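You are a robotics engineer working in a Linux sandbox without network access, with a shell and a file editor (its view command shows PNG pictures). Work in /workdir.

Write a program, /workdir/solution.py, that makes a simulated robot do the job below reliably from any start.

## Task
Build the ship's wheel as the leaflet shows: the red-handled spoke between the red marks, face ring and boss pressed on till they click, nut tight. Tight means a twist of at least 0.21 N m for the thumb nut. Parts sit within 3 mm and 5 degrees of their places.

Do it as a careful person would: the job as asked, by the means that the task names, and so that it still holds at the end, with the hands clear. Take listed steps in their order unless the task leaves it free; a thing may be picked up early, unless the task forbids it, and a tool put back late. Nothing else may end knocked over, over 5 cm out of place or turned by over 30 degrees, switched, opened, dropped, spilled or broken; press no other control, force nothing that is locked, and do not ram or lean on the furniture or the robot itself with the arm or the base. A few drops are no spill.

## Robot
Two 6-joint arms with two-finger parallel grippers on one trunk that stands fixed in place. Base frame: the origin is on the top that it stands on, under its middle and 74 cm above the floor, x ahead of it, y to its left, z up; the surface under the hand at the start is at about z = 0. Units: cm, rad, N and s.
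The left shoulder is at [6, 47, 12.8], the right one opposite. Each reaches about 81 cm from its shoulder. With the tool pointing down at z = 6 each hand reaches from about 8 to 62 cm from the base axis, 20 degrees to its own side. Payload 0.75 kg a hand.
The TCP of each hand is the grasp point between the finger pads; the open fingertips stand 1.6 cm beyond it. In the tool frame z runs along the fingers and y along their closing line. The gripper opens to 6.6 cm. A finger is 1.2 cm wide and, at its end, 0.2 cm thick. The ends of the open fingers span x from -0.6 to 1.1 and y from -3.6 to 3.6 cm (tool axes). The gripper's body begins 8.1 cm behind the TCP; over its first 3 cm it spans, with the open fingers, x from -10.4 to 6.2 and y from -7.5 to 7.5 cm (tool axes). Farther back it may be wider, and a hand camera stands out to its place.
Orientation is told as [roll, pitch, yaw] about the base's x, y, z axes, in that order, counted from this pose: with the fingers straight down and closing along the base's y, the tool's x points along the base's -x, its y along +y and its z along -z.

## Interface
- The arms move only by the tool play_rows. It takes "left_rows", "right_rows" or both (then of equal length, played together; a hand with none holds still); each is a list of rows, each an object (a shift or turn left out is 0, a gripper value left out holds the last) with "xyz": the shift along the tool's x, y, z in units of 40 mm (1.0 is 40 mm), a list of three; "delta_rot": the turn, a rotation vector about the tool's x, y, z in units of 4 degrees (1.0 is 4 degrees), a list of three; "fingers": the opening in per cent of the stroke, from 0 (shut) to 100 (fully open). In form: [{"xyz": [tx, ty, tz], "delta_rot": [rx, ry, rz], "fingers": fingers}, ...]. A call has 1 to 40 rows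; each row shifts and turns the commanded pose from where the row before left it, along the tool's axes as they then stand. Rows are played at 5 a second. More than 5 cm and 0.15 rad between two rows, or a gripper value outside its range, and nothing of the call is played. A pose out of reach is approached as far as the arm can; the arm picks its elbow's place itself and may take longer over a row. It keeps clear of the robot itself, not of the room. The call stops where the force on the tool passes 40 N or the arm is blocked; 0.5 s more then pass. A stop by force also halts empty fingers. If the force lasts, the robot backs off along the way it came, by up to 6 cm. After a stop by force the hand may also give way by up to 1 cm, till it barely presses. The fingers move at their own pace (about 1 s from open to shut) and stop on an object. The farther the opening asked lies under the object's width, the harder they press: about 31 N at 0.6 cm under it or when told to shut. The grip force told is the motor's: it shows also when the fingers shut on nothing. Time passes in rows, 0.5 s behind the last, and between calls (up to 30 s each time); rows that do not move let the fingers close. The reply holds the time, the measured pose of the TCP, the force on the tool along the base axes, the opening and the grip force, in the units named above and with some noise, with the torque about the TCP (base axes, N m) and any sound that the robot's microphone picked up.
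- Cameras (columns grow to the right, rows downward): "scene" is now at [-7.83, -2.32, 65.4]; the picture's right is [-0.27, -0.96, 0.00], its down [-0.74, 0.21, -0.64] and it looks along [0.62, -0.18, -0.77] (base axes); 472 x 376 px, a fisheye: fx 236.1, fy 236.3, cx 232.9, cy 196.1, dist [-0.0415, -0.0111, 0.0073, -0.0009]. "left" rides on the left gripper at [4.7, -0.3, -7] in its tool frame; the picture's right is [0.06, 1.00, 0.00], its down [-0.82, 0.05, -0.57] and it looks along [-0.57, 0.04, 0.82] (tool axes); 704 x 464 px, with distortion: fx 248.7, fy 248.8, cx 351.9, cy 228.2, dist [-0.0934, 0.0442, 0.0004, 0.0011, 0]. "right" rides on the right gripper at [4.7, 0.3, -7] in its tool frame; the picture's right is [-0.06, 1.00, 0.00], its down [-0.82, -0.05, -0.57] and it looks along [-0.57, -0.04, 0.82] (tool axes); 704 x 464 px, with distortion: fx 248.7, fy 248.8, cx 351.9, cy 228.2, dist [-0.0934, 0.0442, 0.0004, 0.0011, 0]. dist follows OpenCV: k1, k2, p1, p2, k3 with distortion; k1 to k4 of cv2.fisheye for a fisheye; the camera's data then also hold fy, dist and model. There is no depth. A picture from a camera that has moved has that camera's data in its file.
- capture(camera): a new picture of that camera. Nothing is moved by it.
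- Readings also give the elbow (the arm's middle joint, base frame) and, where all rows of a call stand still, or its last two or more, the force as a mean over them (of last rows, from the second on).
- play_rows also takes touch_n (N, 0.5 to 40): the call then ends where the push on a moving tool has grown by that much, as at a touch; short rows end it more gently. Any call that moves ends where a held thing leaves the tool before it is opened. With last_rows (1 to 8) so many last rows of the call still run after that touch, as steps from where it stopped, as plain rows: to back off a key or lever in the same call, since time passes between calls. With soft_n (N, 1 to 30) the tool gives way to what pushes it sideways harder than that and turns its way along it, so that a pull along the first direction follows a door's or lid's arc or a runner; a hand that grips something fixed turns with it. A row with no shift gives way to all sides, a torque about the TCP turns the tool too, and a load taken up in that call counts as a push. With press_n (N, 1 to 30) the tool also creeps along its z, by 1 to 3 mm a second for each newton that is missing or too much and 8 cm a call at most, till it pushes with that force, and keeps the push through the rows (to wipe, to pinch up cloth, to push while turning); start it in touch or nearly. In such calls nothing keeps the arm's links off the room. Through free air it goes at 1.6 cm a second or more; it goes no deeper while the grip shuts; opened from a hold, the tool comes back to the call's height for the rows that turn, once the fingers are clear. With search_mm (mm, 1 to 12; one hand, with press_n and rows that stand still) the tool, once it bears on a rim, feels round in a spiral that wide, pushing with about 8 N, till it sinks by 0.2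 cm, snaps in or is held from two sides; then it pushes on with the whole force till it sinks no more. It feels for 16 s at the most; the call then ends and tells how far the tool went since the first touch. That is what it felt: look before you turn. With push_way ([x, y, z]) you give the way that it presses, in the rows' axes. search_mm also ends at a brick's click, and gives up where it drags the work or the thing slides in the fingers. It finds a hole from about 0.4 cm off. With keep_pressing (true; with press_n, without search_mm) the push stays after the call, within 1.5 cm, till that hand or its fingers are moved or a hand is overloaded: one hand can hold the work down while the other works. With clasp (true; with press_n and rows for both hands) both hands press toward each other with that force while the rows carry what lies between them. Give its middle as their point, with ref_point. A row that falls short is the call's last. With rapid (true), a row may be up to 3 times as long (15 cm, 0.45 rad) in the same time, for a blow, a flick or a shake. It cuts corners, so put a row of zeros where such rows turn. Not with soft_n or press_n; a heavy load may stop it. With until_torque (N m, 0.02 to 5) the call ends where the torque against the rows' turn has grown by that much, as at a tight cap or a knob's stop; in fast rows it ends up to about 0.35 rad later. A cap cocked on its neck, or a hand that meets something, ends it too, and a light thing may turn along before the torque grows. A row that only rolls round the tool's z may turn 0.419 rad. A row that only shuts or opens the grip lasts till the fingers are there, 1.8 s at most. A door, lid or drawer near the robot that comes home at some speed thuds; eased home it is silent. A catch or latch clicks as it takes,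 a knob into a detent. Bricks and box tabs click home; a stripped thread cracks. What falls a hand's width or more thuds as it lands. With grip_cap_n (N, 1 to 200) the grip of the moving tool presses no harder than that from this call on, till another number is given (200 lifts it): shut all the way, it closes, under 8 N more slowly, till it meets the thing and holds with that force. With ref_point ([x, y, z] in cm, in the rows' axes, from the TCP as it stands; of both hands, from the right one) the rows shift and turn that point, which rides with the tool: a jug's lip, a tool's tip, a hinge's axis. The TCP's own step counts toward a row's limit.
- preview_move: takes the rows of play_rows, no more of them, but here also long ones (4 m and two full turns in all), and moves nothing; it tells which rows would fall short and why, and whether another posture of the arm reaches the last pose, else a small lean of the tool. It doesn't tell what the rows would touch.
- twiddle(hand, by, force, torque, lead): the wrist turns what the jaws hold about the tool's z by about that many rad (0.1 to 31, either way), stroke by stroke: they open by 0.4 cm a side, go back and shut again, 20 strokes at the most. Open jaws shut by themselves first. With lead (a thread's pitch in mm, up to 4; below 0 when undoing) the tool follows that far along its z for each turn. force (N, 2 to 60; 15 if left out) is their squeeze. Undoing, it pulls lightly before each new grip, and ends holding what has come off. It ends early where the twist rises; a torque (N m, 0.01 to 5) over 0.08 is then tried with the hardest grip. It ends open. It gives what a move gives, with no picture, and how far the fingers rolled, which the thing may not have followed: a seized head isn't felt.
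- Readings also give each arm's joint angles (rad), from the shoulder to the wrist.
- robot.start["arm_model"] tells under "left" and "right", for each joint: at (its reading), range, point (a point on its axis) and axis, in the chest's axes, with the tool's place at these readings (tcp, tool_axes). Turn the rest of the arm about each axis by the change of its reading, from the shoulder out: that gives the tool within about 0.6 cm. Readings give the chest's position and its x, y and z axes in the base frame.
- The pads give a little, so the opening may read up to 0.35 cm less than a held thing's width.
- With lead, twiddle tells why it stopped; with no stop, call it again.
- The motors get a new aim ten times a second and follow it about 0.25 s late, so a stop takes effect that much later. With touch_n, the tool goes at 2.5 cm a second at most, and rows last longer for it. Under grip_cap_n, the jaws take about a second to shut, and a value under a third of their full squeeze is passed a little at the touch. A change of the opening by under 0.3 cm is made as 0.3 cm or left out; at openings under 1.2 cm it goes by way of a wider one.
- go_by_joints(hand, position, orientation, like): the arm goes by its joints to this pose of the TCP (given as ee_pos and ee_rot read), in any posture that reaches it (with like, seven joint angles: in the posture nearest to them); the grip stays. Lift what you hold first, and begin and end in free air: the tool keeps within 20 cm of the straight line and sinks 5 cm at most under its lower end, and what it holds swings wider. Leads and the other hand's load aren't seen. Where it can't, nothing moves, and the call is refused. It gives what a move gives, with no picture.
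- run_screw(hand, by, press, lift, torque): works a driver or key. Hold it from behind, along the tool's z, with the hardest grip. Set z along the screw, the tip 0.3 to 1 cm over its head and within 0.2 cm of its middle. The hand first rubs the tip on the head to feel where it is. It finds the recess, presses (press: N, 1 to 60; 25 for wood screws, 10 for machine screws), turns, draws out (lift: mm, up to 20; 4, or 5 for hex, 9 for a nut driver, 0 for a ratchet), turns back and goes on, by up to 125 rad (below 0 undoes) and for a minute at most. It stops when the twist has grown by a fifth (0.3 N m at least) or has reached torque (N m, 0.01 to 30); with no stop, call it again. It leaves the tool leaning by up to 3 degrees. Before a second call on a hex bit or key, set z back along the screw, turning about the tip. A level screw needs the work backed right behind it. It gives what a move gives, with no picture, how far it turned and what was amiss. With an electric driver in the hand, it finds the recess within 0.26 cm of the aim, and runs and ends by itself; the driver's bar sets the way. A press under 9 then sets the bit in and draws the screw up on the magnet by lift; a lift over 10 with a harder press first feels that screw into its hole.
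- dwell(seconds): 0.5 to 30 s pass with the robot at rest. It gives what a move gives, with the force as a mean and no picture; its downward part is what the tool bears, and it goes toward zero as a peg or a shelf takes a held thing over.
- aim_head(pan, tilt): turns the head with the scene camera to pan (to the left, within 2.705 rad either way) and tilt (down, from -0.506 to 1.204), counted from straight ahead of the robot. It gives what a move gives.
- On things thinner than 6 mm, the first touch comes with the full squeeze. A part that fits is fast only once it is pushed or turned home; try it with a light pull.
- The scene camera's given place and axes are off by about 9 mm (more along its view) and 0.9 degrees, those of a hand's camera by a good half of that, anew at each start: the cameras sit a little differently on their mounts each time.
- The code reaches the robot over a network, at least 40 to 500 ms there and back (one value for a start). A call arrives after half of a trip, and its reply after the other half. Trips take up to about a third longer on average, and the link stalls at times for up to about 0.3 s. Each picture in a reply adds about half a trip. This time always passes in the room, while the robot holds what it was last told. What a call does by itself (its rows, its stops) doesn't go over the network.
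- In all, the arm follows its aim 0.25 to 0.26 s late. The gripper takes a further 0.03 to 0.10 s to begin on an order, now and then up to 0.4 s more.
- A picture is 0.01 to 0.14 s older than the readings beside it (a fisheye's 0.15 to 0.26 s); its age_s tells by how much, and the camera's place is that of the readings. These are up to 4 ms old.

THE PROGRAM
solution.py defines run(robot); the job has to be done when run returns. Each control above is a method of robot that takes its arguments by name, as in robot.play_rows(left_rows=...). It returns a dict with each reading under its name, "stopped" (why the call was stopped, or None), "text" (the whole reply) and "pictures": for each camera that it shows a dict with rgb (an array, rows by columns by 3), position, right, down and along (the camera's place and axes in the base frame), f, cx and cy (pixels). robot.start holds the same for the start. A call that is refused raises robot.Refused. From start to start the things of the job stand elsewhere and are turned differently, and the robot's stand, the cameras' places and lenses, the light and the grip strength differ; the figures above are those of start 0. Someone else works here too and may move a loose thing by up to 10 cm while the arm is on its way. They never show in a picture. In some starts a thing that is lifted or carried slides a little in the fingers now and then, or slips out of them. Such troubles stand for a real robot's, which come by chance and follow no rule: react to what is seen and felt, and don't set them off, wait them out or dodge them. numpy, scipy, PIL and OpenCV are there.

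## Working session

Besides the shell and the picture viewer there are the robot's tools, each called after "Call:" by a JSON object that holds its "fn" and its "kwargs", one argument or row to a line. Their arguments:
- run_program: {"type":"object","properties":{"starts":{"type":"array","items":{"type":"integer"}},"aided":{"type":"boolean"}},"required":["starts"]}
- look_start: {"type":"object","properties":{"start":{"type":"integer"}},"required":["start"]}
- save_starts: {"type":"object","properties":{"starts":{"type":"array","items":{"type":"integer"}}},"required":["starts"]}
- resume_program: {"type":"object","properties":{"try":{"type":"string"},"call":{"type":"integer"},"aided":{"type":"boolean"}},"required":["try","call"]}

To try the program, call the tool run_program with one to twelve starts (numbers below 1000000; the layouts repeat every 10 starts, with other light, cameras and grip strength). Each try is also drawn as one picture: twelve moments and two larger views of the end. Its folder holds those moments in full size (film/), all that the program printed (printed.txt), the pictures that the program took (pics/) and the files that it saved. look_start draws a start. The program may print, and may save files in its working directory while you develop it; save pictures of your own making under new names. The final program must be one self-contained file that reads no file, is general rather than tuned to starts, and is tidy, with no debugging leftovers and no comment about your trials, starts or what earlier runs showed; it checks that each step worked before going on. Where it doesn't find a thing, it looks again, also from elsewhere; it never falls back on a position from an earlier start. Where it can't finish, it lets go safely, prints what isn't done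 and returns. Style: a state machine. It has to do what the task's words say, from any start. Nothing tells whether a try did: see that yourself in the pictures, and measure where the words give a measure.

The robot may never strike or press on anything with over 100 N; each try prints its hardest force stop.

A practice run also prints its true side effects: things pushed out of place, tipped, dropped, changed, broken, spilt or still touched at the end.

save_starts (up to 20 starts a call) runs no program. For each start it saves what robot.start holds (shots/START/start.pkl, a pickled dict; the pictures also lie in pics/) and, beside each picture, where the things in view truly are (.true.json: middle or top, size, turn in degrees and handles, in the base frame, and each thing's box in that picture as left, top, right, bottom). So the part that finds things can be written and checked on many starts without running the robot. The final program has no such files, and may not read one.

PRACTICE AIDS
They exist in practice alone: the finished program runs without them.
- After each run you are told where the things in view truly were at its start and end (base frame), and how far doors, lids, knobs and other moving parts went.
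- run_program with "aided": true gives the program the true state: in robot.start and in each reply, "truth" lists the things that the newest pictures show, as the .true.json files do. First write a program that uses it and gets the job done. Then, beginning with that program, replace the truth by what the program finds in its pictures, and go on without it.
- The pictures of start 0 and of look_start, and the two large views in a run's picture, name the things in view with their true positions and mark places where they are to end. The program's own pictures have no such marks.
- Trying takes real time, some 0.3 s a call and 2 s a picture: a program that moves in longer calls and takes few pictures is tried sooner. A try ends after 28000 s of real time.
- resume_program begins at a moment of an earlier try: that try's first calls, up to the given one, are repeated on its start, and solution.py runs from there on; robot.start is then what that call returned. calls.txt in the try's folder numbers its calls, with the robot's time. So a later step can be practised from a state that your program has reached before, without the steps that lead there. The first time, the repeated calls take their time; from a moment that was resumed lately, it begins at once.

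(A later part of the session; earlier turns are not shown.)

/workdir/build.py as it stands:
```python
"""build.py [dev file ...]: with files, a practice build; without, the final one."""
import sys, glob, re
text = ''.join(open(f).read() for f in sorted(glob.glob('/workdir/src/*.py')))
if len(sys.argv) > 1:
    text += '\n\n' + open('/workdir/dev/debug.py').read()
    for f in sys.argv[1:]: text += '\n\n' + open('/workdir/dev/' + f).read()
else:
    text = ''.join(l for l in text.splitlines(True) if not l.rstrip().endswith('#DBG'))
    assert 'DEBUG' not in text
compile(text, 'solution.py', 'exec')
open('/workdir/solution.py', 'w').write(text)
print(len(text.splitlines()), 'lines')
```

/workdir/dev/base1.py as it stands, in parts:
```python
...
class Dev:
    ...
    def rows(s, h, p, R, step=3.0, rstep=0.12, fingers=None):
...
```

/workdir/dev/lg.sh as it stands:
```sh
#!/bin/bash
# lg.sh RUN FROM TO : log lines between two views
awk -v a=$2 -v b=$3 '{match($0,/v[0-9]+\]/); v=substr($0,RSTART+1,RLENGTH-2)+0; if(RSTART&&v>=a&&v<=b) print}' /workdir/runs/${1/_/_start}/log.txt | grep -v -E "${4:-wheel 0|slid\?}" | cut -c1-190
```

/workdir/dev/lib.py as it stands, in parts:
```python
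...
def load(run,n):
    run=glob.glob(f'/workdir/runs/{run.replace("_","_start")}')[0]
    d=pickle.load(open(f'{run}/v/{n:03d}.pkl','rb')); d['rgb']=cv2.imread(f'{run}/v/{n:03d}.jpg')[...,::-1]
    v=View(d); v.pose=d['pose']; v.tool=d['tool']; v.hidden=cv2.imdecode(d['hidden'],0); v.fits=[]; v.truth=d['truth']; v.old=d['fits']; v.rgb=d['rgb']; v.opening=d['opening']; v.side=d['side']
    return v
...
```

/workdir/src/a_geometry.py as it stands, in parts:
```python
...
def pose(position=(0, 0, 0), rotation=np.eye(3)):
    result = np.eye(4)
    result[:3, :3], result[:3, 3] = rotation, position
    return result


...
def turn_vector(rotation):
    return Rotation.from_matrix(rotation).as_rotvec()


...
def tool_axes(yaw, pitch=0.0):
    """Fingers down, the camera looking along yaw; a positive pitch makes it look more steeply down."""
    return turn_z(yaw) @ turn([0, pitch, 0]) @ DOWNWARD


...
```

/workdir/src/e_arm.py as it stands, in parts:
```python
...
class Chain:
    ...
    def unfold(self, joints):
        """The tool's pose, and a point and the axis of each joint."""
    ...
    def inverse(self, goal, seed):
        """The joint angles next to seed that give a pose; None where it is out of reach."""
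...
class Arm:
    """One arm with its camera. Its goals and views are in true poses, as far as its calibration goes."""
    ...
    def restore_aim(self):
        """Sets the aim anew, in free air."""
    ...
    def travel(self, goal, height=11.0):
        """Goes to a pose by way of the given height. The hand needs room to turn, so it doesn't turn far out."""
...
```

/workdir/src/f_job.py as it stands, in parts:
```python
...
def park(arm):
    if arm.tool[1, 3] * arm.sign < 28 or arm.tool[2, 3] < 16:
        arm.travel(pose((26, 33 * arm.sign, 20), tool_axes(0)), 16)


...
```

```bash
cd /workdir; cat > dev/les.py <<'E'
import re, sys, numpy as np, glob
np.set_printoptions(precision=0, suppress=True, linewidth=220, floatmode='fixed')
def read(run):
    pos={}
    for l in open(run+'/mycalls.txt'):
        m=re.match(r"(\d+) \S+ (\w+) (\{.*?\}) \[(.*?)\] F .* (\S+) (\S+) ",l)
        if m: pos[int(m[1])]=(m[2],np.array(eval('['+m[4]+']')),m[3],l)
    out=[]
    for l in open(run+'/lessons.txt'):
        n,s=l.split()[:2]; A=[np.array(x.split(),float) for x in re.findall(r'\[(.*?)\]',l)]
        ways,short,mm,learnt=A; learnt=learnt.reshape(2,6)
        used=np.where(ways>0,learnt[1],learnt[0])-0.8*np.clip(short,-10,10)
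        k=max(c for c in pos if c<=int(n) and (s=='l')==('left' in pos[c][2]))
        out.append((int(n),s,ways,used+short,pos[k][1],mm))
    return out,pos
if __name__=='__main__':
  for run in sys.argv[1:]:
    out,pos=read('runs/'+run.replace('_','_start'))
    print(run,'go_by_joints at',[c for c in pos if pos[c][0]=='go_by_joints'])
    for s in 'lr':
        O=[o for o in out if o[1]==s]
        for i in range(0,len(O),25):
            B=O[i:i+25]; t=''
            for j in range(6):
                t+=' |'+''.join('%4.0f'%np.median([o[3][j] for o in B if o[2][j]==w]) if any(o[2][j]==w for o in B) else '   .' for w in (-1,1))
            print(s,'%4d'%B[0][0],t)
E
python3 dev/les.py 015_20 015_28 014_22 014_25
```

```text
015_20 go_by_joints at [1, 3, 184, 191, 198, 205, 212, 219, 226, 233]
l   26  |   1  -1 |  -1 -13 |  -1  18 |   2   0 |  -8   4 |  -2   4
l   80  |   2   1 |  -5 -20 | -12  34 |   2  -2 | -14  11 |   1   3
l  140  |   4   1 |  -6 -20 |  -2  29 |  -0  -2 | -13  16 |   0   3
r    8  |   1  -2 |  -3  -3 |   4  -3 |   1   1 |   0  -3 |   0   2
015_28 go_by_joints at [1, 3, 611, 688]
l   26  |   4  -1 |   3   2 |  -2  -2 |   2  -0 |   1  -1 |   1   1
l   81  |  -5  -7 |   4  -0 |  -2  -4 |   3   1 |  -0  -1 |  -2  -9
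l  144  |  -6  -4 |  -4 -15 |   9  18 |   4   4 | -11  -4 |  -6  -8
l  209  | -13   1 |  -1 -10 |   6  17 |  10   2 | -12  -4 |   6 -24
l  264  | -11  -4 |  -6  -9 |  10  13 |   6   3 |  -7  -1 | -11 -13
l  325  | -13   2 |  -7 -10 |  21  15 |   6   1 | -10  -0 |  -9  -6
l  494  |  -2  -3 | -13 -16 |  18  17 |   7   1 | -14   6 | -18   1
r    8  |   1  -2 |   0   0 |  -1  -0 |   1   1 |  -2  -2 |  -0  -3
r  400  |   2  -0 |   4   1 |  -1   0 |   2   2 |  -6  -2 |   1  -2
r  458  |   2   2 |   4  -1 |   8   4 |  -3  -0 | -11 -11 |   1   1
r  667  |   3   0 |  -3  -5 |  11   6 |  -1   7 | -11   0 |   1   1
014_22 go_by_joints at [1, 3, 264, 644]
l   25  |   3   1 |  -2   1 |   1  -2 |   2  -3 |  -0  -3 |   5   0
l   74  |   1   0 |   1   5 |   1   1 |   3  -3 |  -3  -3 |   1  -1
l  126  |   6   3 |   0   4 |   3   5 |   2  -3 |  -7  -7 |   7   6
l  181  |   6   4 |   5   4 |   4  -2 |   3  -8 |  -3  -7 |  10   4
l  228  |   3  -0 |   3   5 |   2  -5 |   2  -1 |  -0  -3 |  11  -3
l  312  |   0   0 |   2   2 |  -6  -7 |  -0   4 |   3   5 |   6   0
l  384  |   1  -2 |   1  -0 |  -6  -6 |  -0  -1 |   2   7 |  -4   7
l  571  |  -0   0 |  -5  -7 |   0  -2 |   1  -2 |  -0   7 |   6   6
r    8  |  -1  -1 |  -2   2 |  -1  -0 |   1  -0 |  -3   2 |   0   1
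r  469  |  -4  -5 |  -0   4 |  -2  -0 |   2  -1 |   0  -1 |  -1  -1
r  529  |  -4  -4 |  -0   9 |  -6  -5 |   4  -1 |   1   4 |  -2  -4
r  682  |   .   . |   2   9 | -14   . |   .   3 |   .   5 |  -6   .
014_25 go_by_joints at [1, 3, 712]
l   26  |   3   2 |  -1  -1 |   6  -1 |   2   0 |   2  -1 |   2   1
l   91  |  -1   3 |  -3   1 |   3   4 |   4   1 |  -1  -0 |  -5  -2
l  137  |  -5   2 |  -7  -2 |   5   9 |   2  -1 |  -5  -3 |  -6   1
l  190  |  -7   2 |  -6  -4 |   6   9 |   3   1 |  -8  -2 |  -7  -3
l  245  |  -2  -1 |  -8  -5 |  11  14 |   4   4 | -10  -8 |  -0  -5
l  302  |  -0   3 | -12 -16 |  24  20 |   5   4 | -10 -14 |   2  -6
l  364  |  -5   4 | -12 -13 |  30  13 |   7   6 |  -8 -15 | -10  -3
l  431  |   1   4 |  -8 -13 |  22  12 |   7   7 |  -6 -13 |  -1  -3
r    8  |  -4   2 |  -4  -1 |   7   6 |   4  -0 |  -5 -10 |  -1   3
r  520  |  -2  -2 |  -4  -0 |   7   4 |   4   0 |  -4  -5 |  -2  -1
r  581  |   1   2 |  -4  -3 |   8   5 |   1  -2 |  -9  -7 |   2   3
r  677  |   3   0 |  -4  -1 |  12   1 |   6  -2 |  -0  -5 |  -2  -1
```

```bash
cd /workdir; dev/lg.sh 015_20 50 70 "wheel 0|slid|held 0" | cut -c1-250 | head -70; sed -n '170,195p' runs/015_start20/mycalls.txt | cut -c1-330
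```

```text
[136 287 v50]   off [-0.5 -1.4 15.5 -0.  -0.1 -0.2] T[2.2, -7.8, 4.1] -163/89
[138 290 v51]   off [ 1.2  1.8 18.7  0.1 -0.4  0.1] T[2.6, -7.9, 4.5] -163/89
[140 293 v52]   off [ 0.1 -0.4 12.8 -0.   0.2  0. ] T[2.3, -7.9, 3.8] -163/90
[140 293 v52] == lower spoke 11 left
[142 297 v53]   off [ 2.6 -0.   5.9 -0.1 -4.   0.1] T[2.4, -7.9, 3.6] -161/81
[144 300 v54]   off [ 3.6 -0.   6.2 -0.1 -4.1  0.1] T[2.4, -7.9, 3.6] -161/81
[144 300 v54] !! TROUBLE it has caught on something
[145 300 v54]    truth [([21.1, -0.9, 3.1], 152.0, 0), ([30.3, 26.8, 2.3], -87.0, 90), ([30.5, 23.0, 2.3], -87.0, 90), ([29.2, 49.5, 2.3], -87.0, 90), ([29.4, 45.7, 2.3], -87.0, 90), ([23.5,
[145 300 v54] == recover spoke 11 left
[146 302 v54] == carry spoke 11 left
[148 307 v54] == line_up spoke 11 left
[149 307 v55]   off [-0.2  0.9 43.4  0.1 -0.9  0.1] T[2.4, -7.6, 7.1] -162/85
[151 310 v56]   off [-2.9 -0.4 16.4 -0.2 -3.5  0.1] T[2.3, -7.7, 4.3] -162/86
[153 314 v57]   off [ 1.3  0.8 17.8  0.1 -0.3  0.1] T[2.5, -8.0, 4.3] -163/89
[155 317 v58]   off [ 1.1  0.8 14.9  0.1  0.1  0.1] T[2.5, -7.9, 4.0] -163/90
[157 320 v59]   off [-0.4 -1.1 14.2 -0.1 -0.  -0.1] T[2.2, -7.9, 3.9] -163/90
[159 323 v60]   off [-2.5  0.7 12.   0.2  0.4 -0.1] T[2.4, -7.6, 3.7] -163/90
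[161 327 v61]   off [-0.  -0.5 15.4 -0.  -0.1  0.3] T[2.3, -7.9, 4.1] -163/90
[161 327 v61] == lower spoke 11 left
[163 330 v62] !! TROUBLE it can't be made out in the fingers
[164 330 v62]    truth [([21.1, -0.9, 3.1], 152.0, 0), ([30.3, 26.8, 2.3], -87.0, 90), ([30.5, 23.0, 2.3], -87.0, 90), ([29.2, 49.5, 2.3], -87.0, 90), ([23.4, -8.6, 3.5], -161.0, 82), ([29.8
[164 330 v62] == recover spoke 11 left
[167 341 v62]    >> play_rows {'the left upper arm leant on something, up to 28 N': ''}
[175 356 v62] == survey spoke 11 left
[178 361 v62]    >> play_rows {'stopped': 'stopped in row 4 (left hand): the arm was blocked (upper arm on something outside); the commanded pose is now the measured one', 'the left upper ar
[178 361 v62] !! TROUBLE a move was stopped: stopped in row 4 (left hand): the arm was blocked (upper arm on something outside); the commanded pose is now the measured one
[179 361 v62]    truth [([21.1, -0.9, 3.1], 152.0, 0), ([30.3, 26.7, 2.3], -87.0, 90), ([30.5, 23.0, 2.3], -87.0, 90), ([29.2, 49.5, 2.3], -87.0, 90), ([29.4, 45.7, 2.3], -87.0, 90), ([29.8,
[179 361 v62] == recover spoke 11 left
[180 363 v62]    >> play_rows {'the left upper arm leant on something, up to 6 N': ''}
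[182 365 v62] == survey spoke 11 left
[185 369 v62]    >> play_rows {'stopped': 'stopped in row 3 (left hand): the arm was blocked (upper arm on something outside); the commanded pose is now the measured one', 'the left upper ar
[185 369 v62] !! TROUBLE a move was stopped: stopped in row 3 (left hand): the arm was blocked (upper arm on something outside); the commanded pose is now the measured one
[186 369 v62]    truth [([21.1, -0.9, 3.1], 152.0, 0), ([30.3, 26.7, 2.3], -87.0, 90), ([30.5, 23.0, 2.3], -87.0, 90), ([29.2, 49.5, 2.3], -87.0, 90), ([29.4, 45.7, 2.3], -87.0, 90), ([29.8,
[186 369 v62] == recover spoke 11 left
[187 370 v62]    >> play_rows {'the left upper arm leant on something, up to 36 N': '', 'hardest press of base, trunk or arm so far': '58 N'}
[188 372 v62]    >> play_rows {'hardest press of base, trunk or arm so far': '58 N'}
[189 373 v62]    >> play_rows {'hardest press of base, trunk or arm so far': '58 N'}
[189 373 v62] == survey spoke 11 left
[190 374 v62]    >> play_rows {'hardest press of base, trunk or arm so far': '58 N'}
[191 375 v62]    >> go_by_joints {'hardest press of base, trunk or arm so far': '58 N'}
[192 376 v62]    >> play_rows {'stopped': 'stopped in row 3 (left hand): the arm was blocked (upper arm on something outside); the commanded pose is now the measured one', 'the left upper ar
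[192 376 v62] !! TROUBLE a move was stopped: stopped in row 3 (left hand): the arm was blocked (upper arm on something outside); the commanded pose is now the measured one
[193 376 v62]    truth [([21.1, -0.9, 3.1], 152.0, 0), ([30.3, 26.7, 2.3], -87.0, 90), ([30.5, 23.0, 2.3], -87.0, 90), ([29.2, 49.5, 2.3], -87.0, 90), ([29.4, 45.7, 2.3], -87.0, 90), ([29.8,
[193 376 v62] == recover spoke 11 left
[194 378 v62]    >> play_rows {'the left upper arm leant on something, up to 7 N': '', 'hardest press of base, trunk or arm so far': '58 N'}
[195 379 v62]    >> play_rows {'the left upper arm leant on something, up to 6 N': '', 'hardest press of base, trunk or arm so far': '58 N'}
[196 380 v62]    >> play_rows {'the left upper arm leant on something, up to 5 N': '', 'hardest press of base, trunk or arm so far': '58 N'}
[196 380 v62] == survey spoke 11 left
[197 381 v62]    >> play_rows {'the left upper arm leant on something, up to 4 N': '', 'hardest press of base, trunk or arm so far': '58 N'}
[198 382 v62]    >> go_by_joints {'the left upper arm leant on something, up to 5 N': '', 'hardest press of base, trunk or arm so far': '58 N'}
[199 384 v62]    >> play_rows {'stopped': 'stopped in row 3 (left hand): the arm was blocked (upper arm on something outside); the commanded pose is now the measured one', 'the left upper ar
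[199 384 v62] !! TROUBLE a move was stopped: stopped in row 3 (left hand): the arm was blocked (upper arm on something outside); the commanded pose is now the measured one
[200 384 v62]    truth [([21.1, -0.9, 3.1], 152.0, 0), ([30.3, 26.7, 2.3], -87.0, 90), ([30.5, 23.0, 2.3], -87.0, 90), ([29.2, 49.5, 2.3], -87.0, 90), ([29.4, 45.7, 2.3], -87.0, 90), ([29.8,
[200 384 v62] == recover spoke 11 left
[201 385 v62]    >> play_rows {'the left upper arm leant on something, up to 6 N': '', 'hardest press of base, trunk or arm so far': '58 N'}
[202 386 v62]    >> play_rows {'the left upper arm leant on something, up to 5 N': '', 'hardest press of base, trunk or arm so far': '58 N'}
[203 387 v62]    >> play_rows {'the left upper arm leant on something, up to 5 N': '', 'hardest press of base, trunk or arm so far': '58 N'}
[203 387 v62] == survey spoke 11 left
[204 388 v62]    >> play_rows {'the left upper arm leant on something, up to 5 N': '', 'hardest press of base, trunk or arm so far': '58 N'}
[205 389 v62]    >> go_by_joints {'the left upper arm leant on something, up to 6 N': '', 'hardest press of base, trunk or arm so far': '58 N'}
[206 391 v62]    >> play_rows {'stopped': 'stopped in row 3 (left hand): the arm was blocked (upper arm on something outside); the commanded pose is now the measured one', 'the left upper ar
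[206 391 v62] !! TROUBLE a move was stopped: stopped in row 3 (left hand): the arm was blocked (upper arm on something outside); the commanded pose is now the measured one
[207 391 v62]    truth [([21.1, -0.9, 3.1], 152.0, 0), ([30.3, 26.7, 2.3], -87.0, 90), ([30.5, 23.0, 2.3], -87.0, 90), ([29.2, 49.5, 2.3], -87.0, 90), ([29.4, 45.7, 2.3], -87.0, 90), ([29.8,
[207 391 v62] == recover spoke 11 left
[208 392 v62]    >> play_rows {'the left upper arm leant on something, up to 31 N': '', 'hardest press of base, trunk or arm so far': '58 N'}
[209 394 v62]    >> play_rows {'the left upper arm leant on something, up to 7 N': '', 'hardest press of base, trunk or arm so far': '58 N'}
[210 395 v62]    >> play_rows {'hardest press of base, trunk or arm so far': '58 N'}
[210 395 v62] == survey spoke 11 left
[211 396 v62]    >> play_rows {'hardest press of base, trunk or arm so far': '58 N'}
[212 397 v62]    >> go_by_joints {'hardest press of base, trunk or arm so far': '58 N'}
174 354.9 play_rows {'left_rows': 12} [26.49, 41.61, 11.32] F [3.1, -1.7, 2.8] M [0.03, 0.21, 0.03] 3.22 0.0 
175 356.1 play_rows {'right_rows': 2} [25.69, -34.15, 20.02] F [1.2, -0.3, -0.7] M [0.08, -0.16, -0.02] 6.55 0.0 
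176 357.6 play_rows {'left_rows': 2} [26.46, 41.64, 11.28] F [2.5, -1.1, 1.5] M [0.09, 0.06, 0.02] 6.59 0.0 
177 359.9 play_rows {'left_rows': 7} [26.46, 41.63, 13.93] F [3.5, -1.7, 1.9] M [0.14, 0.18, 0.02] 6.59 0.1 
178 361.4 play_rows {'left_rows': 23} [26.3, 40.37, 14.43] F [1.5, -1.3, 1.7] M [0.03, 0.2, 0.06] 6.59 0.0 {'stopped': 'stopped in row 4 (left hand): the arm was blocked (upper arm on something outside); the commanded pose is now the measured one', 'the left upper arm leant on something, up to 28 N': '', 'stops so far': 1, 'stop
180 363.0 play_rows {'left_rows': 2} [26.28, 40.38, 14.4] F [1.3, -1.4, 1.9] M [0.07, 0.18, 0.07] 6.59 0.1 {'the left upper arm leant on something, up to 6 N': '', 'stops so far': 1}
181 364.1 play_rows {'left_rows': 2} [26.27, 40.38, 14.38] F [1.0, -2.0, 1.0] M [0.09, 0.15, 0.03] 6.59 0.1 {'stops so far': 1}
182 365.2 play_rows {'right_rows': 2} [25.69, -34.18, 20.03] F [1.0, 2.4, 0.8] M [0.04, 0.01, 0.01] 6.55 0.0 {'stops so far': 1}
183 366.3 play_rows {'left_rows': 2} [26.25, 40.38, 14.36] F [-0.2, -0.5, 1.5] M [0.09, 0.22, 0.04] 6.59 0.1 {'stops so far': 1}
184 367.4 go_by_joints {'hand': 'left'} [26.11, 40.43, 14.33] F [4.4, -0.4, -2.0] M [-0.08, -0.16, -0.02] 6.59 0.1 {'stops so far': 1}
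185 368.8 play_rows {'left_rows': 22} [26.5, 39.73, 15.14] F [-0.6, 12.1, 0.0] M [-0.13, -0.16, -0.04] 6.59 0.0 {'stopped': 'stopped in row 3 (left hand): the arm was blocked (upper arm on something outside); the commanded pose is now the measured one', 'the left upper arm leant on something, up to 61 N': '', 'hardest press of b
187 370.3 play_rows {'left_rows': 2} [26.52, 39.77, 15.15] F [-0.7, 0.8, -1.2] M [-0.07, -0.1, -0.03] 6.59 0.1 {'the left upper arm leant on something, up to 36 N': '', 'hardest press of base, trunk or arm so far': '58 N', 'stops so far': 2}
188 371.5 play_rows {'left_rows': 2} [26.52, 39.77, 15.16] F [-1.0, 0.3, -0.2] M [-0.1, -0.05, 0.02] 6.59 0.0 {'hardest press of base, trunk or arm so far': '58 N', 'stops so far': 2}
189 372.6 play_rows {'right_rows': 2} [25.68, -34.18, 20.01] F [0.1, -0.4, 0.7] M [-0.03, 0.06, -0.02] 6.55 0.1 {'hardest press of base, trunk or arm so far': '58 N', 'stops so far': 2}
190 373.7 play_rows {'left_rows': 2} [26.53, 39.77, 15.17] F [-0.9, 1.2, -0.6] M [-0.02, -0.02, -0.01] 6.59 0.1 {'hardest press of base, trunk or arm so far': '58 N', 'stops so far': 2}
191 374.7 go_by_joints {'hand': 'left'} [26.39, 39.81, 15.14] F [4.0, -0.9, -0.8] M [-0.17, -0.17, -0.02] 6.59 0.1 {'hardest press of base, trunk or arm so far': '58 N', 'stops so far': 2}
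192 376.2 play_rows {'left_rows': 22} [26.34, 39.87, 15.44] F [1.4, 0.9, 1.4] M [-0.03, 0.08, -0.01] 6.59 0.1 {'stopped': 'stopped in row 3 (left hand): the arm was blocked (upper arm on something outside); the commanded pose is now the measured one', 'the left upper arm leant on something, up to 45 N': '', 'hardest press of bas
194 377.7 play_rows {'left_rows': 2} [26.33, 39.89, 15.43] F [0.6, 2.3, 1.0] M [-0.02, 0.01, 0.0] 6.59 0.1 {'the left upper arm leant on something, up to 7 N': '', 'hardest press of base, trunk or arm so far': '58 N', 'stops so far': 3}
195 378.8 play_rows {'left_rows': 2} [26.33, 39.89, 15.43] F [0.4, 1.6, -1.0] M [-0.11, -0.1, 0.02] 6.59 0.1 {'the left upper arm leant on something, up to 6 N': '', 'hardest press of base, trunk or arm so far': '58 N', 'stops so far': 3}
196 380.0 play_rows {'right_rows': 2} [25.69, -34.17, 20.02] F [0.4, 0.0, 0.3] M [-0.01, -0.01, 0.0] 6.55 0.2 {'the left upper arm leant on something, up to 5 N': '', 'hardest press of base, trunk or arm so far': '58 N', 'stops so far': 3}
197 381.1 play_rows {'left_rows': 2} [26.33, 39.89, 15.43] F [1.0, 2.2, -1.3] M [-0.08, -0.1, -0.01] 6.59 0.1 {'the left upper arm leant on something, up to 4 N': '', 'hardest press of base, trunk or arm so far': '58 N', 'stops so far': 3}
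198 382.1 go_by_joints {'hand': 'left'} [26.21, 39.95, 15.41] F [3.6, -0.7, -1.0] M [-0.11, -0.19, 0.02] 6.59 0.1 {'the left upper arm leant on something, up to 5 N': '', 'hardest press of base, trunk or arm so far': '58 N', 'stops so far': 3}
199 383.5 play_rows {'left_rows': 22} [26.14, 40.06, 15.66] F [0.3, 2.2, 0.6] M [0.0, 0.17, 0.0] 6.59 0.0 {'stopped': 'stopped in row 3 (left hand): the arm was blocked (upper arm on something outside); the commanded pose is now the measured one', 'the left upper arm leant on something, up to 46 N': '', 'hardest press of base, t
201 385.1 play_rows {'left_rows': 2} [26.15, 40.05, 15.66] F [-1.5, 2.2, 0.6] M [0.03, 0.15, 0.01] 6.59 0.0 {'the left upper arm leant on something, up to 6 N': '', 'hardest press of base, trunk or arm so far': '58 N', 'stops so far': 4}
202 386.2 play_rows {'left_rows': 2} [26.16, 40.05, 15.66] F [-1.0, 2.8, -0.9] M [-0.05, -0.01, 0.0] 6.59 0.1 {'the left upper arm leant on something, up to 5 N': '', 'hardest press of base, trunk or arm so far': '58 N', 'stops so far': 4}
203 387.3 play_rows {'right_rows': 2} [25.7, -34.17, 20.01] F [0.5, -0.5, -0.6] M [-0.04, 0.03, -0.01] 6.55 0.0 {'the left upper arm leant on something, up to 5 N': '', 'hardest press of base, trunk or arm so far': '58 N', 'stops so far': 4}
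```

```bash
cd /workdir; grep -n -E "TROUBLE|== |grasp|>>" runs/015_start33/log.txt | tail -75 | head -48 | cut -c1-260; grep -n -m3 -B4 "out of reach" runs/015_start33/mycalls.txt | cut -c1-420
```

```text
538:[481 955 v151]    >> play_rows {'right hand out of reach, approached as far as the arm can': "row 3 (row 3: the arm would meet the robot's body; short by 0.7 cm and 0.0 rad)"}
539:[481 955 v151] !! TROUBLE a move was stopped: right hand out of reach, approached as far as the arm can
541:[482 955 v151] == recover hub plate 3 right
542:[486 961 v151] == survey hub plate 3 right
547:[493 976 v153] == find_part hub plate 3 right
549:[496 984 v154] == plan_grasp hub plate 3 right
550:[496 984 v154] grasp right 1.846 [-0.195  0.337 -0.921] 0.0
551:[496 984 v154] == approach hub plate 3 right
552:[497 994 v154]    >> play_rows {'right hand out of reach, approached as far as the arm can': "row 30 (row 30: the arm would meet the robot's body; short by 0.9 cm and 0.0 rad)"}
553:[497 994 v154] !! TROUBLE a move was stopped: right hand out of reach, approached as far as the arm can
555:[498 994 v154] == recover hub plate 3 right
556:[502 1000 v154] == survey hub plate 3 right
561:[509 1017 v156] == find_part hub plate 3 right
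563:[512 1024 v157] == plan_grasp hub plate 3 right
564:[512 1024 v157] grasp right 1.892 [-0.099  0.172 -0.98 ] 0.0
565:[512 1024 v157] == approach hub plate 3 right
566:[513 1034 v157]    >> play_rows {'right hand out of reach, approached as far as the arm can': "row 28 (row 28: the arm would meet the robot's body; short by 1.0 cm and 0.017 rad)"}
567:[513 1034 v157] !! TROUBLE a move was stopped: right hand out of reach, approached as far as the arm can
569:[514 1034 v157] == recover hub plate 3 right
570:[518 1040 v157] == survey hub plate 3 right
575:[525 1057 v159] == find_part hub plate 3 right
577:[528 1064 v160] == plan_grasp hub plate 3 right
578:[528 1064 v160] grasp right 1.89 [-0.099  0.172 -0.98 ] 0.0
579:[528 1064 v160] == approach hub plate 3 right
580:[529 1074 v160]    >> play_rows {'right hand out of reach, approached as far as the arm can': "row 28 (row 28: the arm would meet the robot's body; short by 0.9 cm and 0.0 rad)"}
581:[529 1074 v160] !! TROUBLE a move was stopped: right hand out of reach, approached as far as the arm can
583:[530 1074 v160] == recover hub plate 3 right
584:[534 1080 v160] == survey hub plate 3 right
589:[541 1097 v162] == find_part hub plate 3 right
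591:[544 1104 v163] == plan_grasp hub plate 3 right
592:[544 1104 v163] grasp right 1.806 [-0.195  0.337 -0.921] 0.0
593:[544 1104 v163] == approach hub plate 3 right
594:[545 1115 v163]    >> play_rows {'right hand out of reach, approached as far as the arm can': "row 30 (row 30: the arm would meet the robot's body; short by 0.7 cm and 0.0 rad)"}
595:[545 1115 v163] !! TROUBLE a move was stopped: right hand out of reach, approached as far as the arm can
597:[546 1115 v163] == recover hub plate 3 right
598:[550 1120 v163] == survey hub plate 3 right
603:[557 1138 v165] == find_part hub plate 3 right
605:[560 1145 v166] == plan_grasp hub plate 3 right
606:[560 1145 v166] grasp right 1.891 [-0.099  0.172 -0.98 ] 0.0
607:[560 1145 v166] == approach hub plate 3 right
608:[561 1155 v166]    >> play_rows {'right hand out of reach, approached as far as the arm can': "row 28 (row 28: the arm would meet the robot's body; short by 0.5 cm and 0.0 rad)"}
609:[561 1155 v166] !! TROUBLE a move was stopped: right hand out of reach, approached as far as the arm can
611:[562 1155 v166] == recover hub plate 3 right
612:[566 1160 v166] == survey hub plate 3 right
617:[573 1178 v168] == find_part hub plate 3 right
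619:[576 1185 v169] == plan_grasp hub plate 3 right
620:[576 1185 v169] grasp right 1.89 [-0.099  0.172 -0.98 ] 0.0
621:[576 1185 v169] == approach hub plate 3 right
432-435 861.1 play_rows {'right_rows': 2} [20.25, -49.13, 7.6] F [1.2, 0.0, -2.1] M [0.06, -0.01, 0.01] 6.59 0.1 
433-436 861.1 capture {'camera': 'right'} 
434-437 863.9 play_rows {'right_rows': 5} [20.23, -48.67, 7.53] F [1.0, -1.2, -2.0] M [0.05, 0.04, 0.0] 6.59 0.0 
435-438 863.9 capture {'camera': 'right'} 
436:439 866.3 play_rows {'right_rows': 9} [20.29, -48.56, 6.35] F [0.0, 0.2, 3.3] M [-0.01, 0.16, -0.03] 6.59 0.2 {'right hand out of reach, approached as far as the arm can': "row 4 (row 4: the arm would meet the robot's body; short by 0.8 cm and 0.0 rad)"}
--
452-456 904.0 play_rows {'right_rows': 2} [20.43, -49.23, 7.61] F [-1.3, 1.2, -0.8] M [0.04, 0.02, -0.05] 6.59 0.0 
453-457 904.0 capture {'camera': 'right'} 
454-458 907.4 play_rows {'right_rows': 9} [20.6, -49.11, 4.29] F [-1.0, 0.6, 1.1] M [0.06, 0.07, -0.07] 6.59 0.2 
455-459 909.4 play_rows {'right_rows': 6} [20.41, -49.14, 4.19] F [3.1, 0.4, 1.0] M [0.09, 0.19, 0.0] 6.59 0.1 
456:460 910.7 play_rows {'right_rows': 7} [20.31, -49.18, 3.87] F [1.1, 0.7, 3.2] M [0.06, 0.18, 0.0] 6.59 0.0 {'right hand out of reach, approached as far as the arm can': "row 3 (row 3: the arm would meet the robot's body; short by 0.4 cm and 0.0 rad)"}
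--
472-477 950.1 play_rows {'right_rows': 2} [20.1, -49.29, 7.8] F [-1.8, -0.1, 2.3] M [0.05, 0.15, 0.01] 6.59 0.0 
473-478 950.1 capture {'camera': 'right'} 
474-479 952.9 play_rows {'right_rows': 5} [19.95, -48.83, 7.49] F [-3.9, 0.1, -2.1] M [0.03, -0.12, -0.02] 6.59 0.1 
475-480 952.9 capture {'camera': 'right'} 
476:481 955.1 play_rows {'right_rows': 9} [20.03, -48.85, 6.89] F [-0.3, -0.8, 4.1] M [0.04, 0.19, -0.06] 6.59 0.0 {'right hand out of reach, approached as far as the arm can': "row 3 (row 3: the arm would meet the robot's body; short by 0.7 cm and 0.0 rad)"}
```

View /workdir/runs/015_start20/film.png

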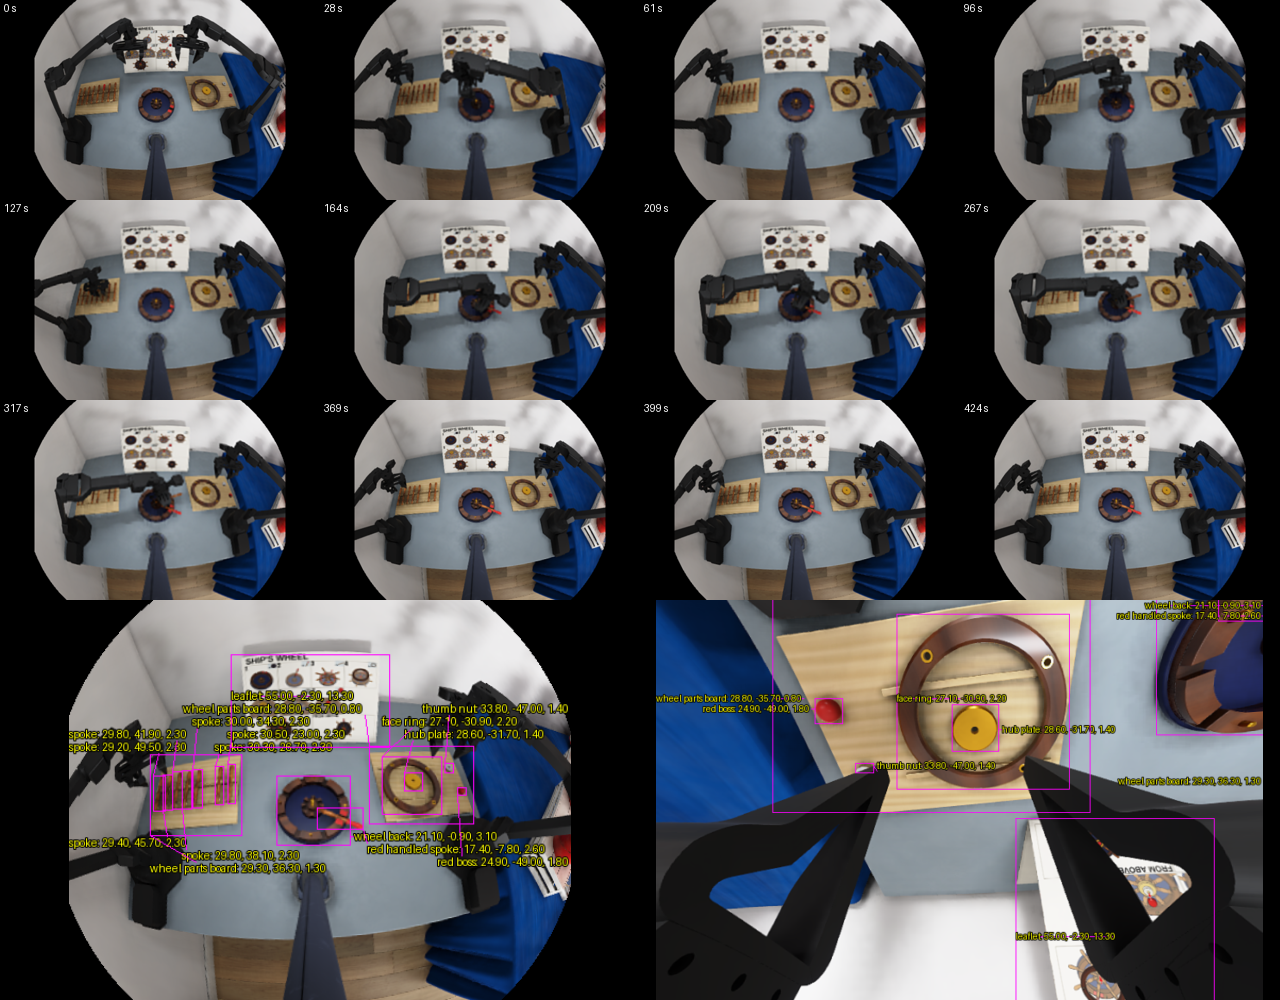

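```bash
cd /workdir; export OMP_NUM_THREADS=1 OPENBLAS_NUM_THREADS=1; cat > tmp/t1.py <<'E'
exec(open('/workdir/dev/lib.py').read())
class R: start=pickle.load(open('/workdir/shots/0/start.pkl','rb'))
arm=Arm(R,'left')
v=load('015_20',61)
print(v.tool)
for p in (-.8,-.6,-.4,-.2,0,.2,.4):
  for spot in ((26.3,40.4,14.4),(26,33,20),(22,33,11),(20,25,11)):
    q=arm.chain.inverse(pose(spot,tool_axes(0,p)),arm.upright)
    print(p,spot,None if q is None else arm.chain.unfold(q)[1][2].round(1),end=' | ')
  print()
# elbows in all views
import collections
for run in sorted(glob.glob('/workdir/runs/01[45]_*')):
    m=collections.defaultdict(list)
    for f in glob.glob(run+'/v/*.pkl'):
        d=pickle.load(open(f,'rb'))
        if d['side']:
            a=arm if d['side']=='left' else Arm(R,'right')
            q=a.chain.inverse(d['tool'],a.upright)
            if q is not None: m[d['side']].append(a.chain.unfold(q)[1][2]*[1,a.sign,1])
    print(run[-11:],[(s,np.array(e)[np.argmax(np.array(e)[:,1])].round(1).tolist(),np.array(e)[:,0].min().round(1)) for s,e in m.items()])
E
python3 tmp/t1.py; grep -l "leant" runs/*/mycalls.txt runs/*/log.txt 2>/dev/null; grep -h -o -E "'[^']*(leant|brushed|touched)[^']*'" runs/*/mycalls.txt | sed 's/[0-9]\+/N/g' | sort | uniq -c
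```

```text
[[-0.28  0.96  0.08 22.36]
 [ 0.92  0.29 -0.26 -5.71]
 [-0.27  0.01 -0.96  4.77]
 [ 0.    0.    0.    1.  ]]
-0.8 (26.3, 40.4, 14.4) [-7.5 61.9 35.8] | -0.8 (26, 33, 20) [ 0.6 60.3 39.8] | -0.8 (22, 33, 11) [ 4.7 57.9 41.4] | -0.8 (20, 25, 11) [ 6.  48.7 43.4] | 
-0.6 (26.3, 40.4, 14.4) [-8.6 57.7 37.5] | -0.6 (26, 33, 20) [-1.  58.2 40.4] | -0.6 (22, 33, 11) [ 2.1 58.4 40.9] | -0.6 (20, 25, 11) [ 5.6 50.4 43.2] | 
-0.4 (26.3, 40.4, 14.4) [-7.4 54.  39.4] | -0.4 (26, 33, 20) [-1.4 55.5 41.2] | -0.4 (22, 33, 11) [ 0.3 56.8 41.2] | -0.4 (20, 25, 11) [ 5.  50.6 43.2] | 
-0.2 (26.3, 40.4, 14.4) [-4.7 51.3 41.1] | -0.2 (26, 33, 20) [-0.5 52.7 42.2] | -0.2 (22, 33, 11) [-0.1 54.  41.9] | -0.2 (20, 25, 11) [ 4.8 49.7 43.2] | 
0 (26.3, 40.4, 14.4) [-1.2 49.3 42.5] | 0 (26, 33, 20) [ 1.5 50.1 42.9] | 0 (22, 33, 11) [ 1.2 51.2 42.7] | 0 (20, 25, 11) [ 5.3 48.  43.4] | 
0.2 (26.3, 40.4, 14.4) [ 2.7 47.9 43.2] | 0.2 (26, 33, 20) [ 4.3 48.  43.3] | 0.2 (22, 33, 11) [ 3.7 48.6 43.3] | 0.2 (20, 25, 11) [ 6.8 46.  43.4] | 
0.4 (26.3, 40.4, 14.4) [ 6.8 46.8 43.4] | 0.4 (26, 33, 20) [ 7.4 46.3 43.4] | 0.4 (22, 33, 11) [ 6.9 46.5 43.4] | 0.4 (20, 25, 11) [ 9.  44.  43.1] | 
014_start22 [('left', [-0.9, 50.6, 42.4], np.float64(-0.9)), ('right', [1.7, 50.1, 42.9], np.float64(1.7))]
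014_start23 [('left', [1.5, 50.2, 42.9], np.float64(1.5)), ('right', [1.7, 50.0, 42.9], np.float64(-4.9))]
014_start24 [('left', [1.5, 50.1, 42.9], np.float64(1.5)), ('right', [1.5, 50.1, 42.9], np.float64(1.5))]
014_start25 [('left', [1.5, 50.1, 42.9], np.float64(1.5)), ('right', [1.6, 50.1, 42.9], np.float64(-0.1))]
014_start26 [('left', [1.6, 50.1, 42.9], np.float64(0.1)), ('right', [1.5, 50.2, 42.9], np.float64(1.5))]
014_start27 [('left', [1.5, 50.2, 42.9], np.float64(-1.4)), ('right', [1.6, 50.1, 42.9], np.float64(-1.5))]
015_start20 [('left', [1.5, 50.2, 42.9], np.float64(1.5)), ('right', [1.4, 50.2, 42.9], np.float64(1.4))]
015_start21 [('left', [1.4, 50.2, 42.9], np.float64(1.4)), ('right', [1.7, 50.0, 42.9], np.float64(1.7))]
015_start28 [('left', [-0.1, 50.4, 42.6], np.float64(-0.1)), ('right', [1.7, 50.0, 42.9], np.float64(-2.4))]
015_start29 [('left', [-0.9, 50.7, 42.4], np.float64(-0.9)), ('right', [1.5, 50.2, 42.9], np.float64(-1.7))]
015_start33 [('left', [1.5, 50.2, 42.9], np.float64(1.5)), ('right', [-0.8, 51.0, 42.4], np.float64(-2.4))]
015_start34 [('left', [1.6, 50.1, 42.9], np.float64(1.6)), ('right', [-0.8, 50.6, 42.4], np.float64(-0.8))]
runs/015_start20/mycalls.txt
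runs/015_start20/log.txt
     35 'the left upper arm leant on something, up to N N'
```

```bash
cd /workdir; cat > dev/y3.py <<'E'
def run(robot):
    import re
    arms = Arm(robot, "right"), Arm(robot, "left")
    for a in arms: park(a)
    arm = arms[0]; out = open('pre.txt', 'w')
    for yaw in (0, .8, 1.57, 2.4, 2.9, -.8, -1.57, -2.4):
        arm.travel(pose((32, -45, 14), tool_axes(yaw)), 14)
        arm.aim_known = False; arm.restore_aim()
        for z in (2.5, 7.5, 12):
            for pitch in (-.4, -.2, 0, .2, .4):
                at = arm.aim; rows = []
                for r in np.arange(27, 7.4, -.5):
                    G = pose((6 + r, -47, z), tool_axes(yaw, pitch)); s = inv(at) @ G; at = G
                    rows.append({"xyz": (s[:3, 3] / 4).tolist(), "delta_rot": (np.degrees(turn_vector(s[:3, :3])) / 4).tolist()})
                try: r = robot.preview_move(right_rows=rows)
                except robot.Refused as e: print(yaw, z, pitch, 'REFUSED', e, file=out, flush=True); continue
                print(yaw, z, pitch, repr(r['text']), [k for k in r], file=out, flush=True)
E
python3 build.py y3.py
```

```text
1772 lines
```

Call:
{"fn": "run_program", "kwargs": {
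  "starts": [33],
  "aided": true
}}

```text
start 33: the program crashed; ended at 10 s after 4 calls; force stops 0; side effects: none; picture: runs/019_start33/film.png
truly, at the start (base frame, cm): wheel back middle [24.2, 0.2, 3.1], turned 138.0 degrees; red handled spoke middle [34.7, 27.6, 2.3], turned -81.0 degrees; spoke middle [35.2, 23.8, 2.3], turned -81.0 degrees; spoke middle [35.8, 20.0, 2.3], turned -81.0 degrees; spoke middle [31.8, 46.3, 2.3], turned -81.0 degrees; spoke middle [32.4, 42.6, 2.3], turned -81.0 degrees; spoke middle [33.0, 38.8, 2.3], turned -81.0 degrees; spoke middle [33.5, 35.1, 2.3], turned -81.0 degrees; spoke middle [34.1, 31.3, 2.3], turned -81.0 degrees; hub plate middle [20.1, -49.1, 1.4], turned 93.0 degrees; face ring middle [30.7, -27.6, 2.2], turned 91.0 degrees; thumb nut middle [35.2, -46.1, 1.4], turned -92.0 degrees; red boss middle [26.2, -45.8, 1.8], turned -92.0 degrees; wheel parts board middle [31.1, -34.5, 0.8], turned -92.0 degrees; leaflet middle [61.2, 8.3, 13.3], turned -91.0 degrees; wheel parts board middle [33.3, 33.2, 1.3], turned -81.0 degrees
truly, at the end (base frame, cm): wheel back middle [24.2, 0.2, 3.1], turned 138.0 degrees; red handled spoke middle [34.7, 27.6, 2.3], turned -81.0 degrees; spoke middle [35.2, 23.8, 2.3], turned -81.0 degrees; spoke middle [35.8, 20.0, 2.3], turned -81.0 degrees; spoke middle [31.8, 46.3, 2.3], turned -81.0 degrees; spoke middle [32.4, 42.6, 2.3], turned -81.0 degrees; spoke middle [33.0, 38.8, 2.3], turned -81.0 degrees; spoke middle [33.5, 35.1, 2.3], turned -81.0 degrees; spoke middle [34.1, 31.3, 2.3], turned -81.0 degrees; hub plate middle [20.1, -49.1, 1.4], turned 93.0 degrees; face ring middle [30.7, -27.6, 2.2], turned 91.0 degrees; thumb nut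 middle [35.2, -46.1, 1.4], turned -92.0 degrees; red boss middle [26.2, -45.8, 1.8], turned -92.0 degrees; wheel parts board middle [31.1, -34.5, 0.8], turned -92.0 degrees; wheel parts board middle [33.3, 33.2, 1.3], turned -81.0 degrees; leaflet middle [61.2, 8.3, 13.3], turned -91.0 degrees
Traceback (most recent call last):
  File "solution.py", line 1762, in run
    arm.travel(pose((32, -45, 14), tool_axes(yaw)), 14)
    ~~~~~~~~~~^^^^^^^^^^^^^^^^^^^^^^^^^^^^^^^^^^^^^^^^^
  File "solution.py", line 1010, in travel
    self.move(*[frame for frame in way if self.solve(frame) is not None], goal)
    ~~~~~~~~~^^^^^^^^^^^^^^^^^^^^^^^^^^^^^^^^^^^^^^^^^^^^^^^^^^^^^^^^^^^^^^^^^^
  File "solution.py", line 969, in move
    self.learn()
    ~~~~~~~~~~^^
  File "solution.py", line 908, in learn
    if DEBUG: DEBUG.lesson(self, goal, ways)  #DBG
              ~~~~~~~~~~~~^^^^^^^^^^^^^^^^^^
  File "solution.py", line 1726, in lesson
    print(s.robot.n, arm.side[0], ways.astype(int), ((goal - arm.joints) * 1000).round(1), (10 * difference(arm.chain.forward(goal), arm.chain.forward(arm.joints))[:3]).round(1), (arm.learnt * 1000).round(0).ravel(), file=s.les, flush=True)
          ^^^^^^^^^
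AttributeError: 'NoneType' object has no attribute 'n'
```

```bash
cd /workdir; head -3 runs/019_start33/pre.txt | cut -c1-900; wc -l runs/019_start33/pre.txt
```

```text
0 runs/019_start33/pre.txt
```

```bash
cd /workdir; sed -i 's/^    import re$/    DEBUG.wrap(robot)/' dev/y3.py; python3 build.py y3.py
```

```text
1772 lines
```

Call:
{"fn": "run_program", "kwargs": {
  "starts": [33],
  "aided": true
}}

```text
start 33: the program ran to its end; ended at 75 s after 141 calls; force stops 0; side effects: none; picture: runs/020_start33/film.png
truly, at the start (base frame, cm): wheel back middle [24.2, 0.2, 3.1], turned 138.0 degrees; red handled spoke middle [34.7, 27.6, 2.3], turned -81.0 degrees; spoke middle [35.2, 23.8, 2.3], turned -81.0 degrees; spoke middle [35.8, 20.0, 2.3], turned -81.0 degrees; spoke middle [31.8, 46.3, 2.3], turned -81.0 degrees; spoke middle [32.4, 42.6, 2.3], turned -81.0 degrees; spoke middle [33.0, 38.8, 2.3], turned -81.0 degrees; spoke middle [33.5, 35.1, 2.3], turned -81.0 degrees; spoke middle [34.1, 31.3, 2.3], turned -81.0 degrees; hub plate middle [20.1, -49.1, 1.4], turned 93.0 degrees; face ring middle [30.7, -27.6, 2.2], turned 91.0 degrees; thumb nut middle [35.2, -46.1, 1.4], turned -92.0 degrees; red boss middle [26.2, -45.8, 1.8], turned -92.0 degrees; wheel parts board middle [31.1, -34.5, 0.8], turned -92.0 degrees; leaflet middle [61.2, 8.3, 13.3], turned -91.0 degrees; wheel parts board middle [33.3, 33.2, 1.3], turned -81.0 degrees
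truly, at the end (base frame, cm): wheel back middle [24.2, 0.2, 3.1], turned 138.0 degrees; red handled spoke middle [34.7, 27.6, 2.3], turned -81.0 degrees; spoke middle [35.2, 23.8, 2.3], turned -81.0 degrees; spoke middle [35.8, 20.0, 2.3], turned -81.0 degrees; spoke middle [31.8, 46.3, 2.3], turned -81.0 degrees; spoke middle [32.4, 42.6, 2.3], turned -81.0 degrees; spoke middle [33.0, 38.8, 2.3], turned -81.0 degrees; spoke middle [33.5, 35.1, 2.3], turned -81.0 degrees; spoke middle [34.1, 31.3, 2.3], turned -81.0 degrees; hub plate middle [20.1, -49.1, 1.4], turned 93.0 degrees; face ring middle [30.7, -27.6, 2.2], turned 91.0 degrees; thumb nut middle [35.2, -46.1, 1.4], turned -92.0 degrees; red boss middle [26.2, -45.8, 1.8], turned -92.0 degrees; wheel parts board middle [31.1, -34.5, 0.8], turned -92.0 degrees; wheel parts board middle [33.3, 33.2, 1.3], turned -81.0 degrees; leaflet middle [61.2, 8.3, 13.3], turned -91.0 degrees
```

```bash
cd /workdir; head -3 runs/020_start33/pre.txt | cut -c1-900; wc -l runs/020_start33/pre.txt
```

```text
0 2.5 -0.4 "right hand would fall short: row 16, 17, 18, 19, 20, 21, 22, 23, 24, 25, 26, 27, 28, 29, 30, 31, 32, 33, 34, 35, 36, 37, 38, 39, 40 (row 16: the arm would meet the robot's body; short by 0.3 cm and 0.0 rad; no clear posture reaches the last pose from here)" ['stopped', 'text', 'right hand would fall short', 'truth', 'pictures']
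0 2.5 -0.2 "right hand would fall short: row 21, 22, 23, 24, 25, 26, 27, 28, 29, 30, 31, 32, 33, 34, 35, 36, 37, 38, 39, 40 (row 21: the arm would meet the robot's body; short by 0.5 cm and 0.0 rad; no clear posture reaches the last pose from here)" ['stopped', 'text', 'right hand would fall short', 'truth', 'pictures']
0 2.5 0 "right hand would fall short: row 29, 30, 31, 32, 33, 34, 35, 36, 37, 38, 39, 40 (row 29: the arm would meet the robot's body; short by 0.7 cm and 0.0 rad; no clear posture reaches the last pose from here)" ['stopped', 'text', 'right hand would fall short', 'truth', 'pictures']
120 runs/020_start33/pre.txt
```

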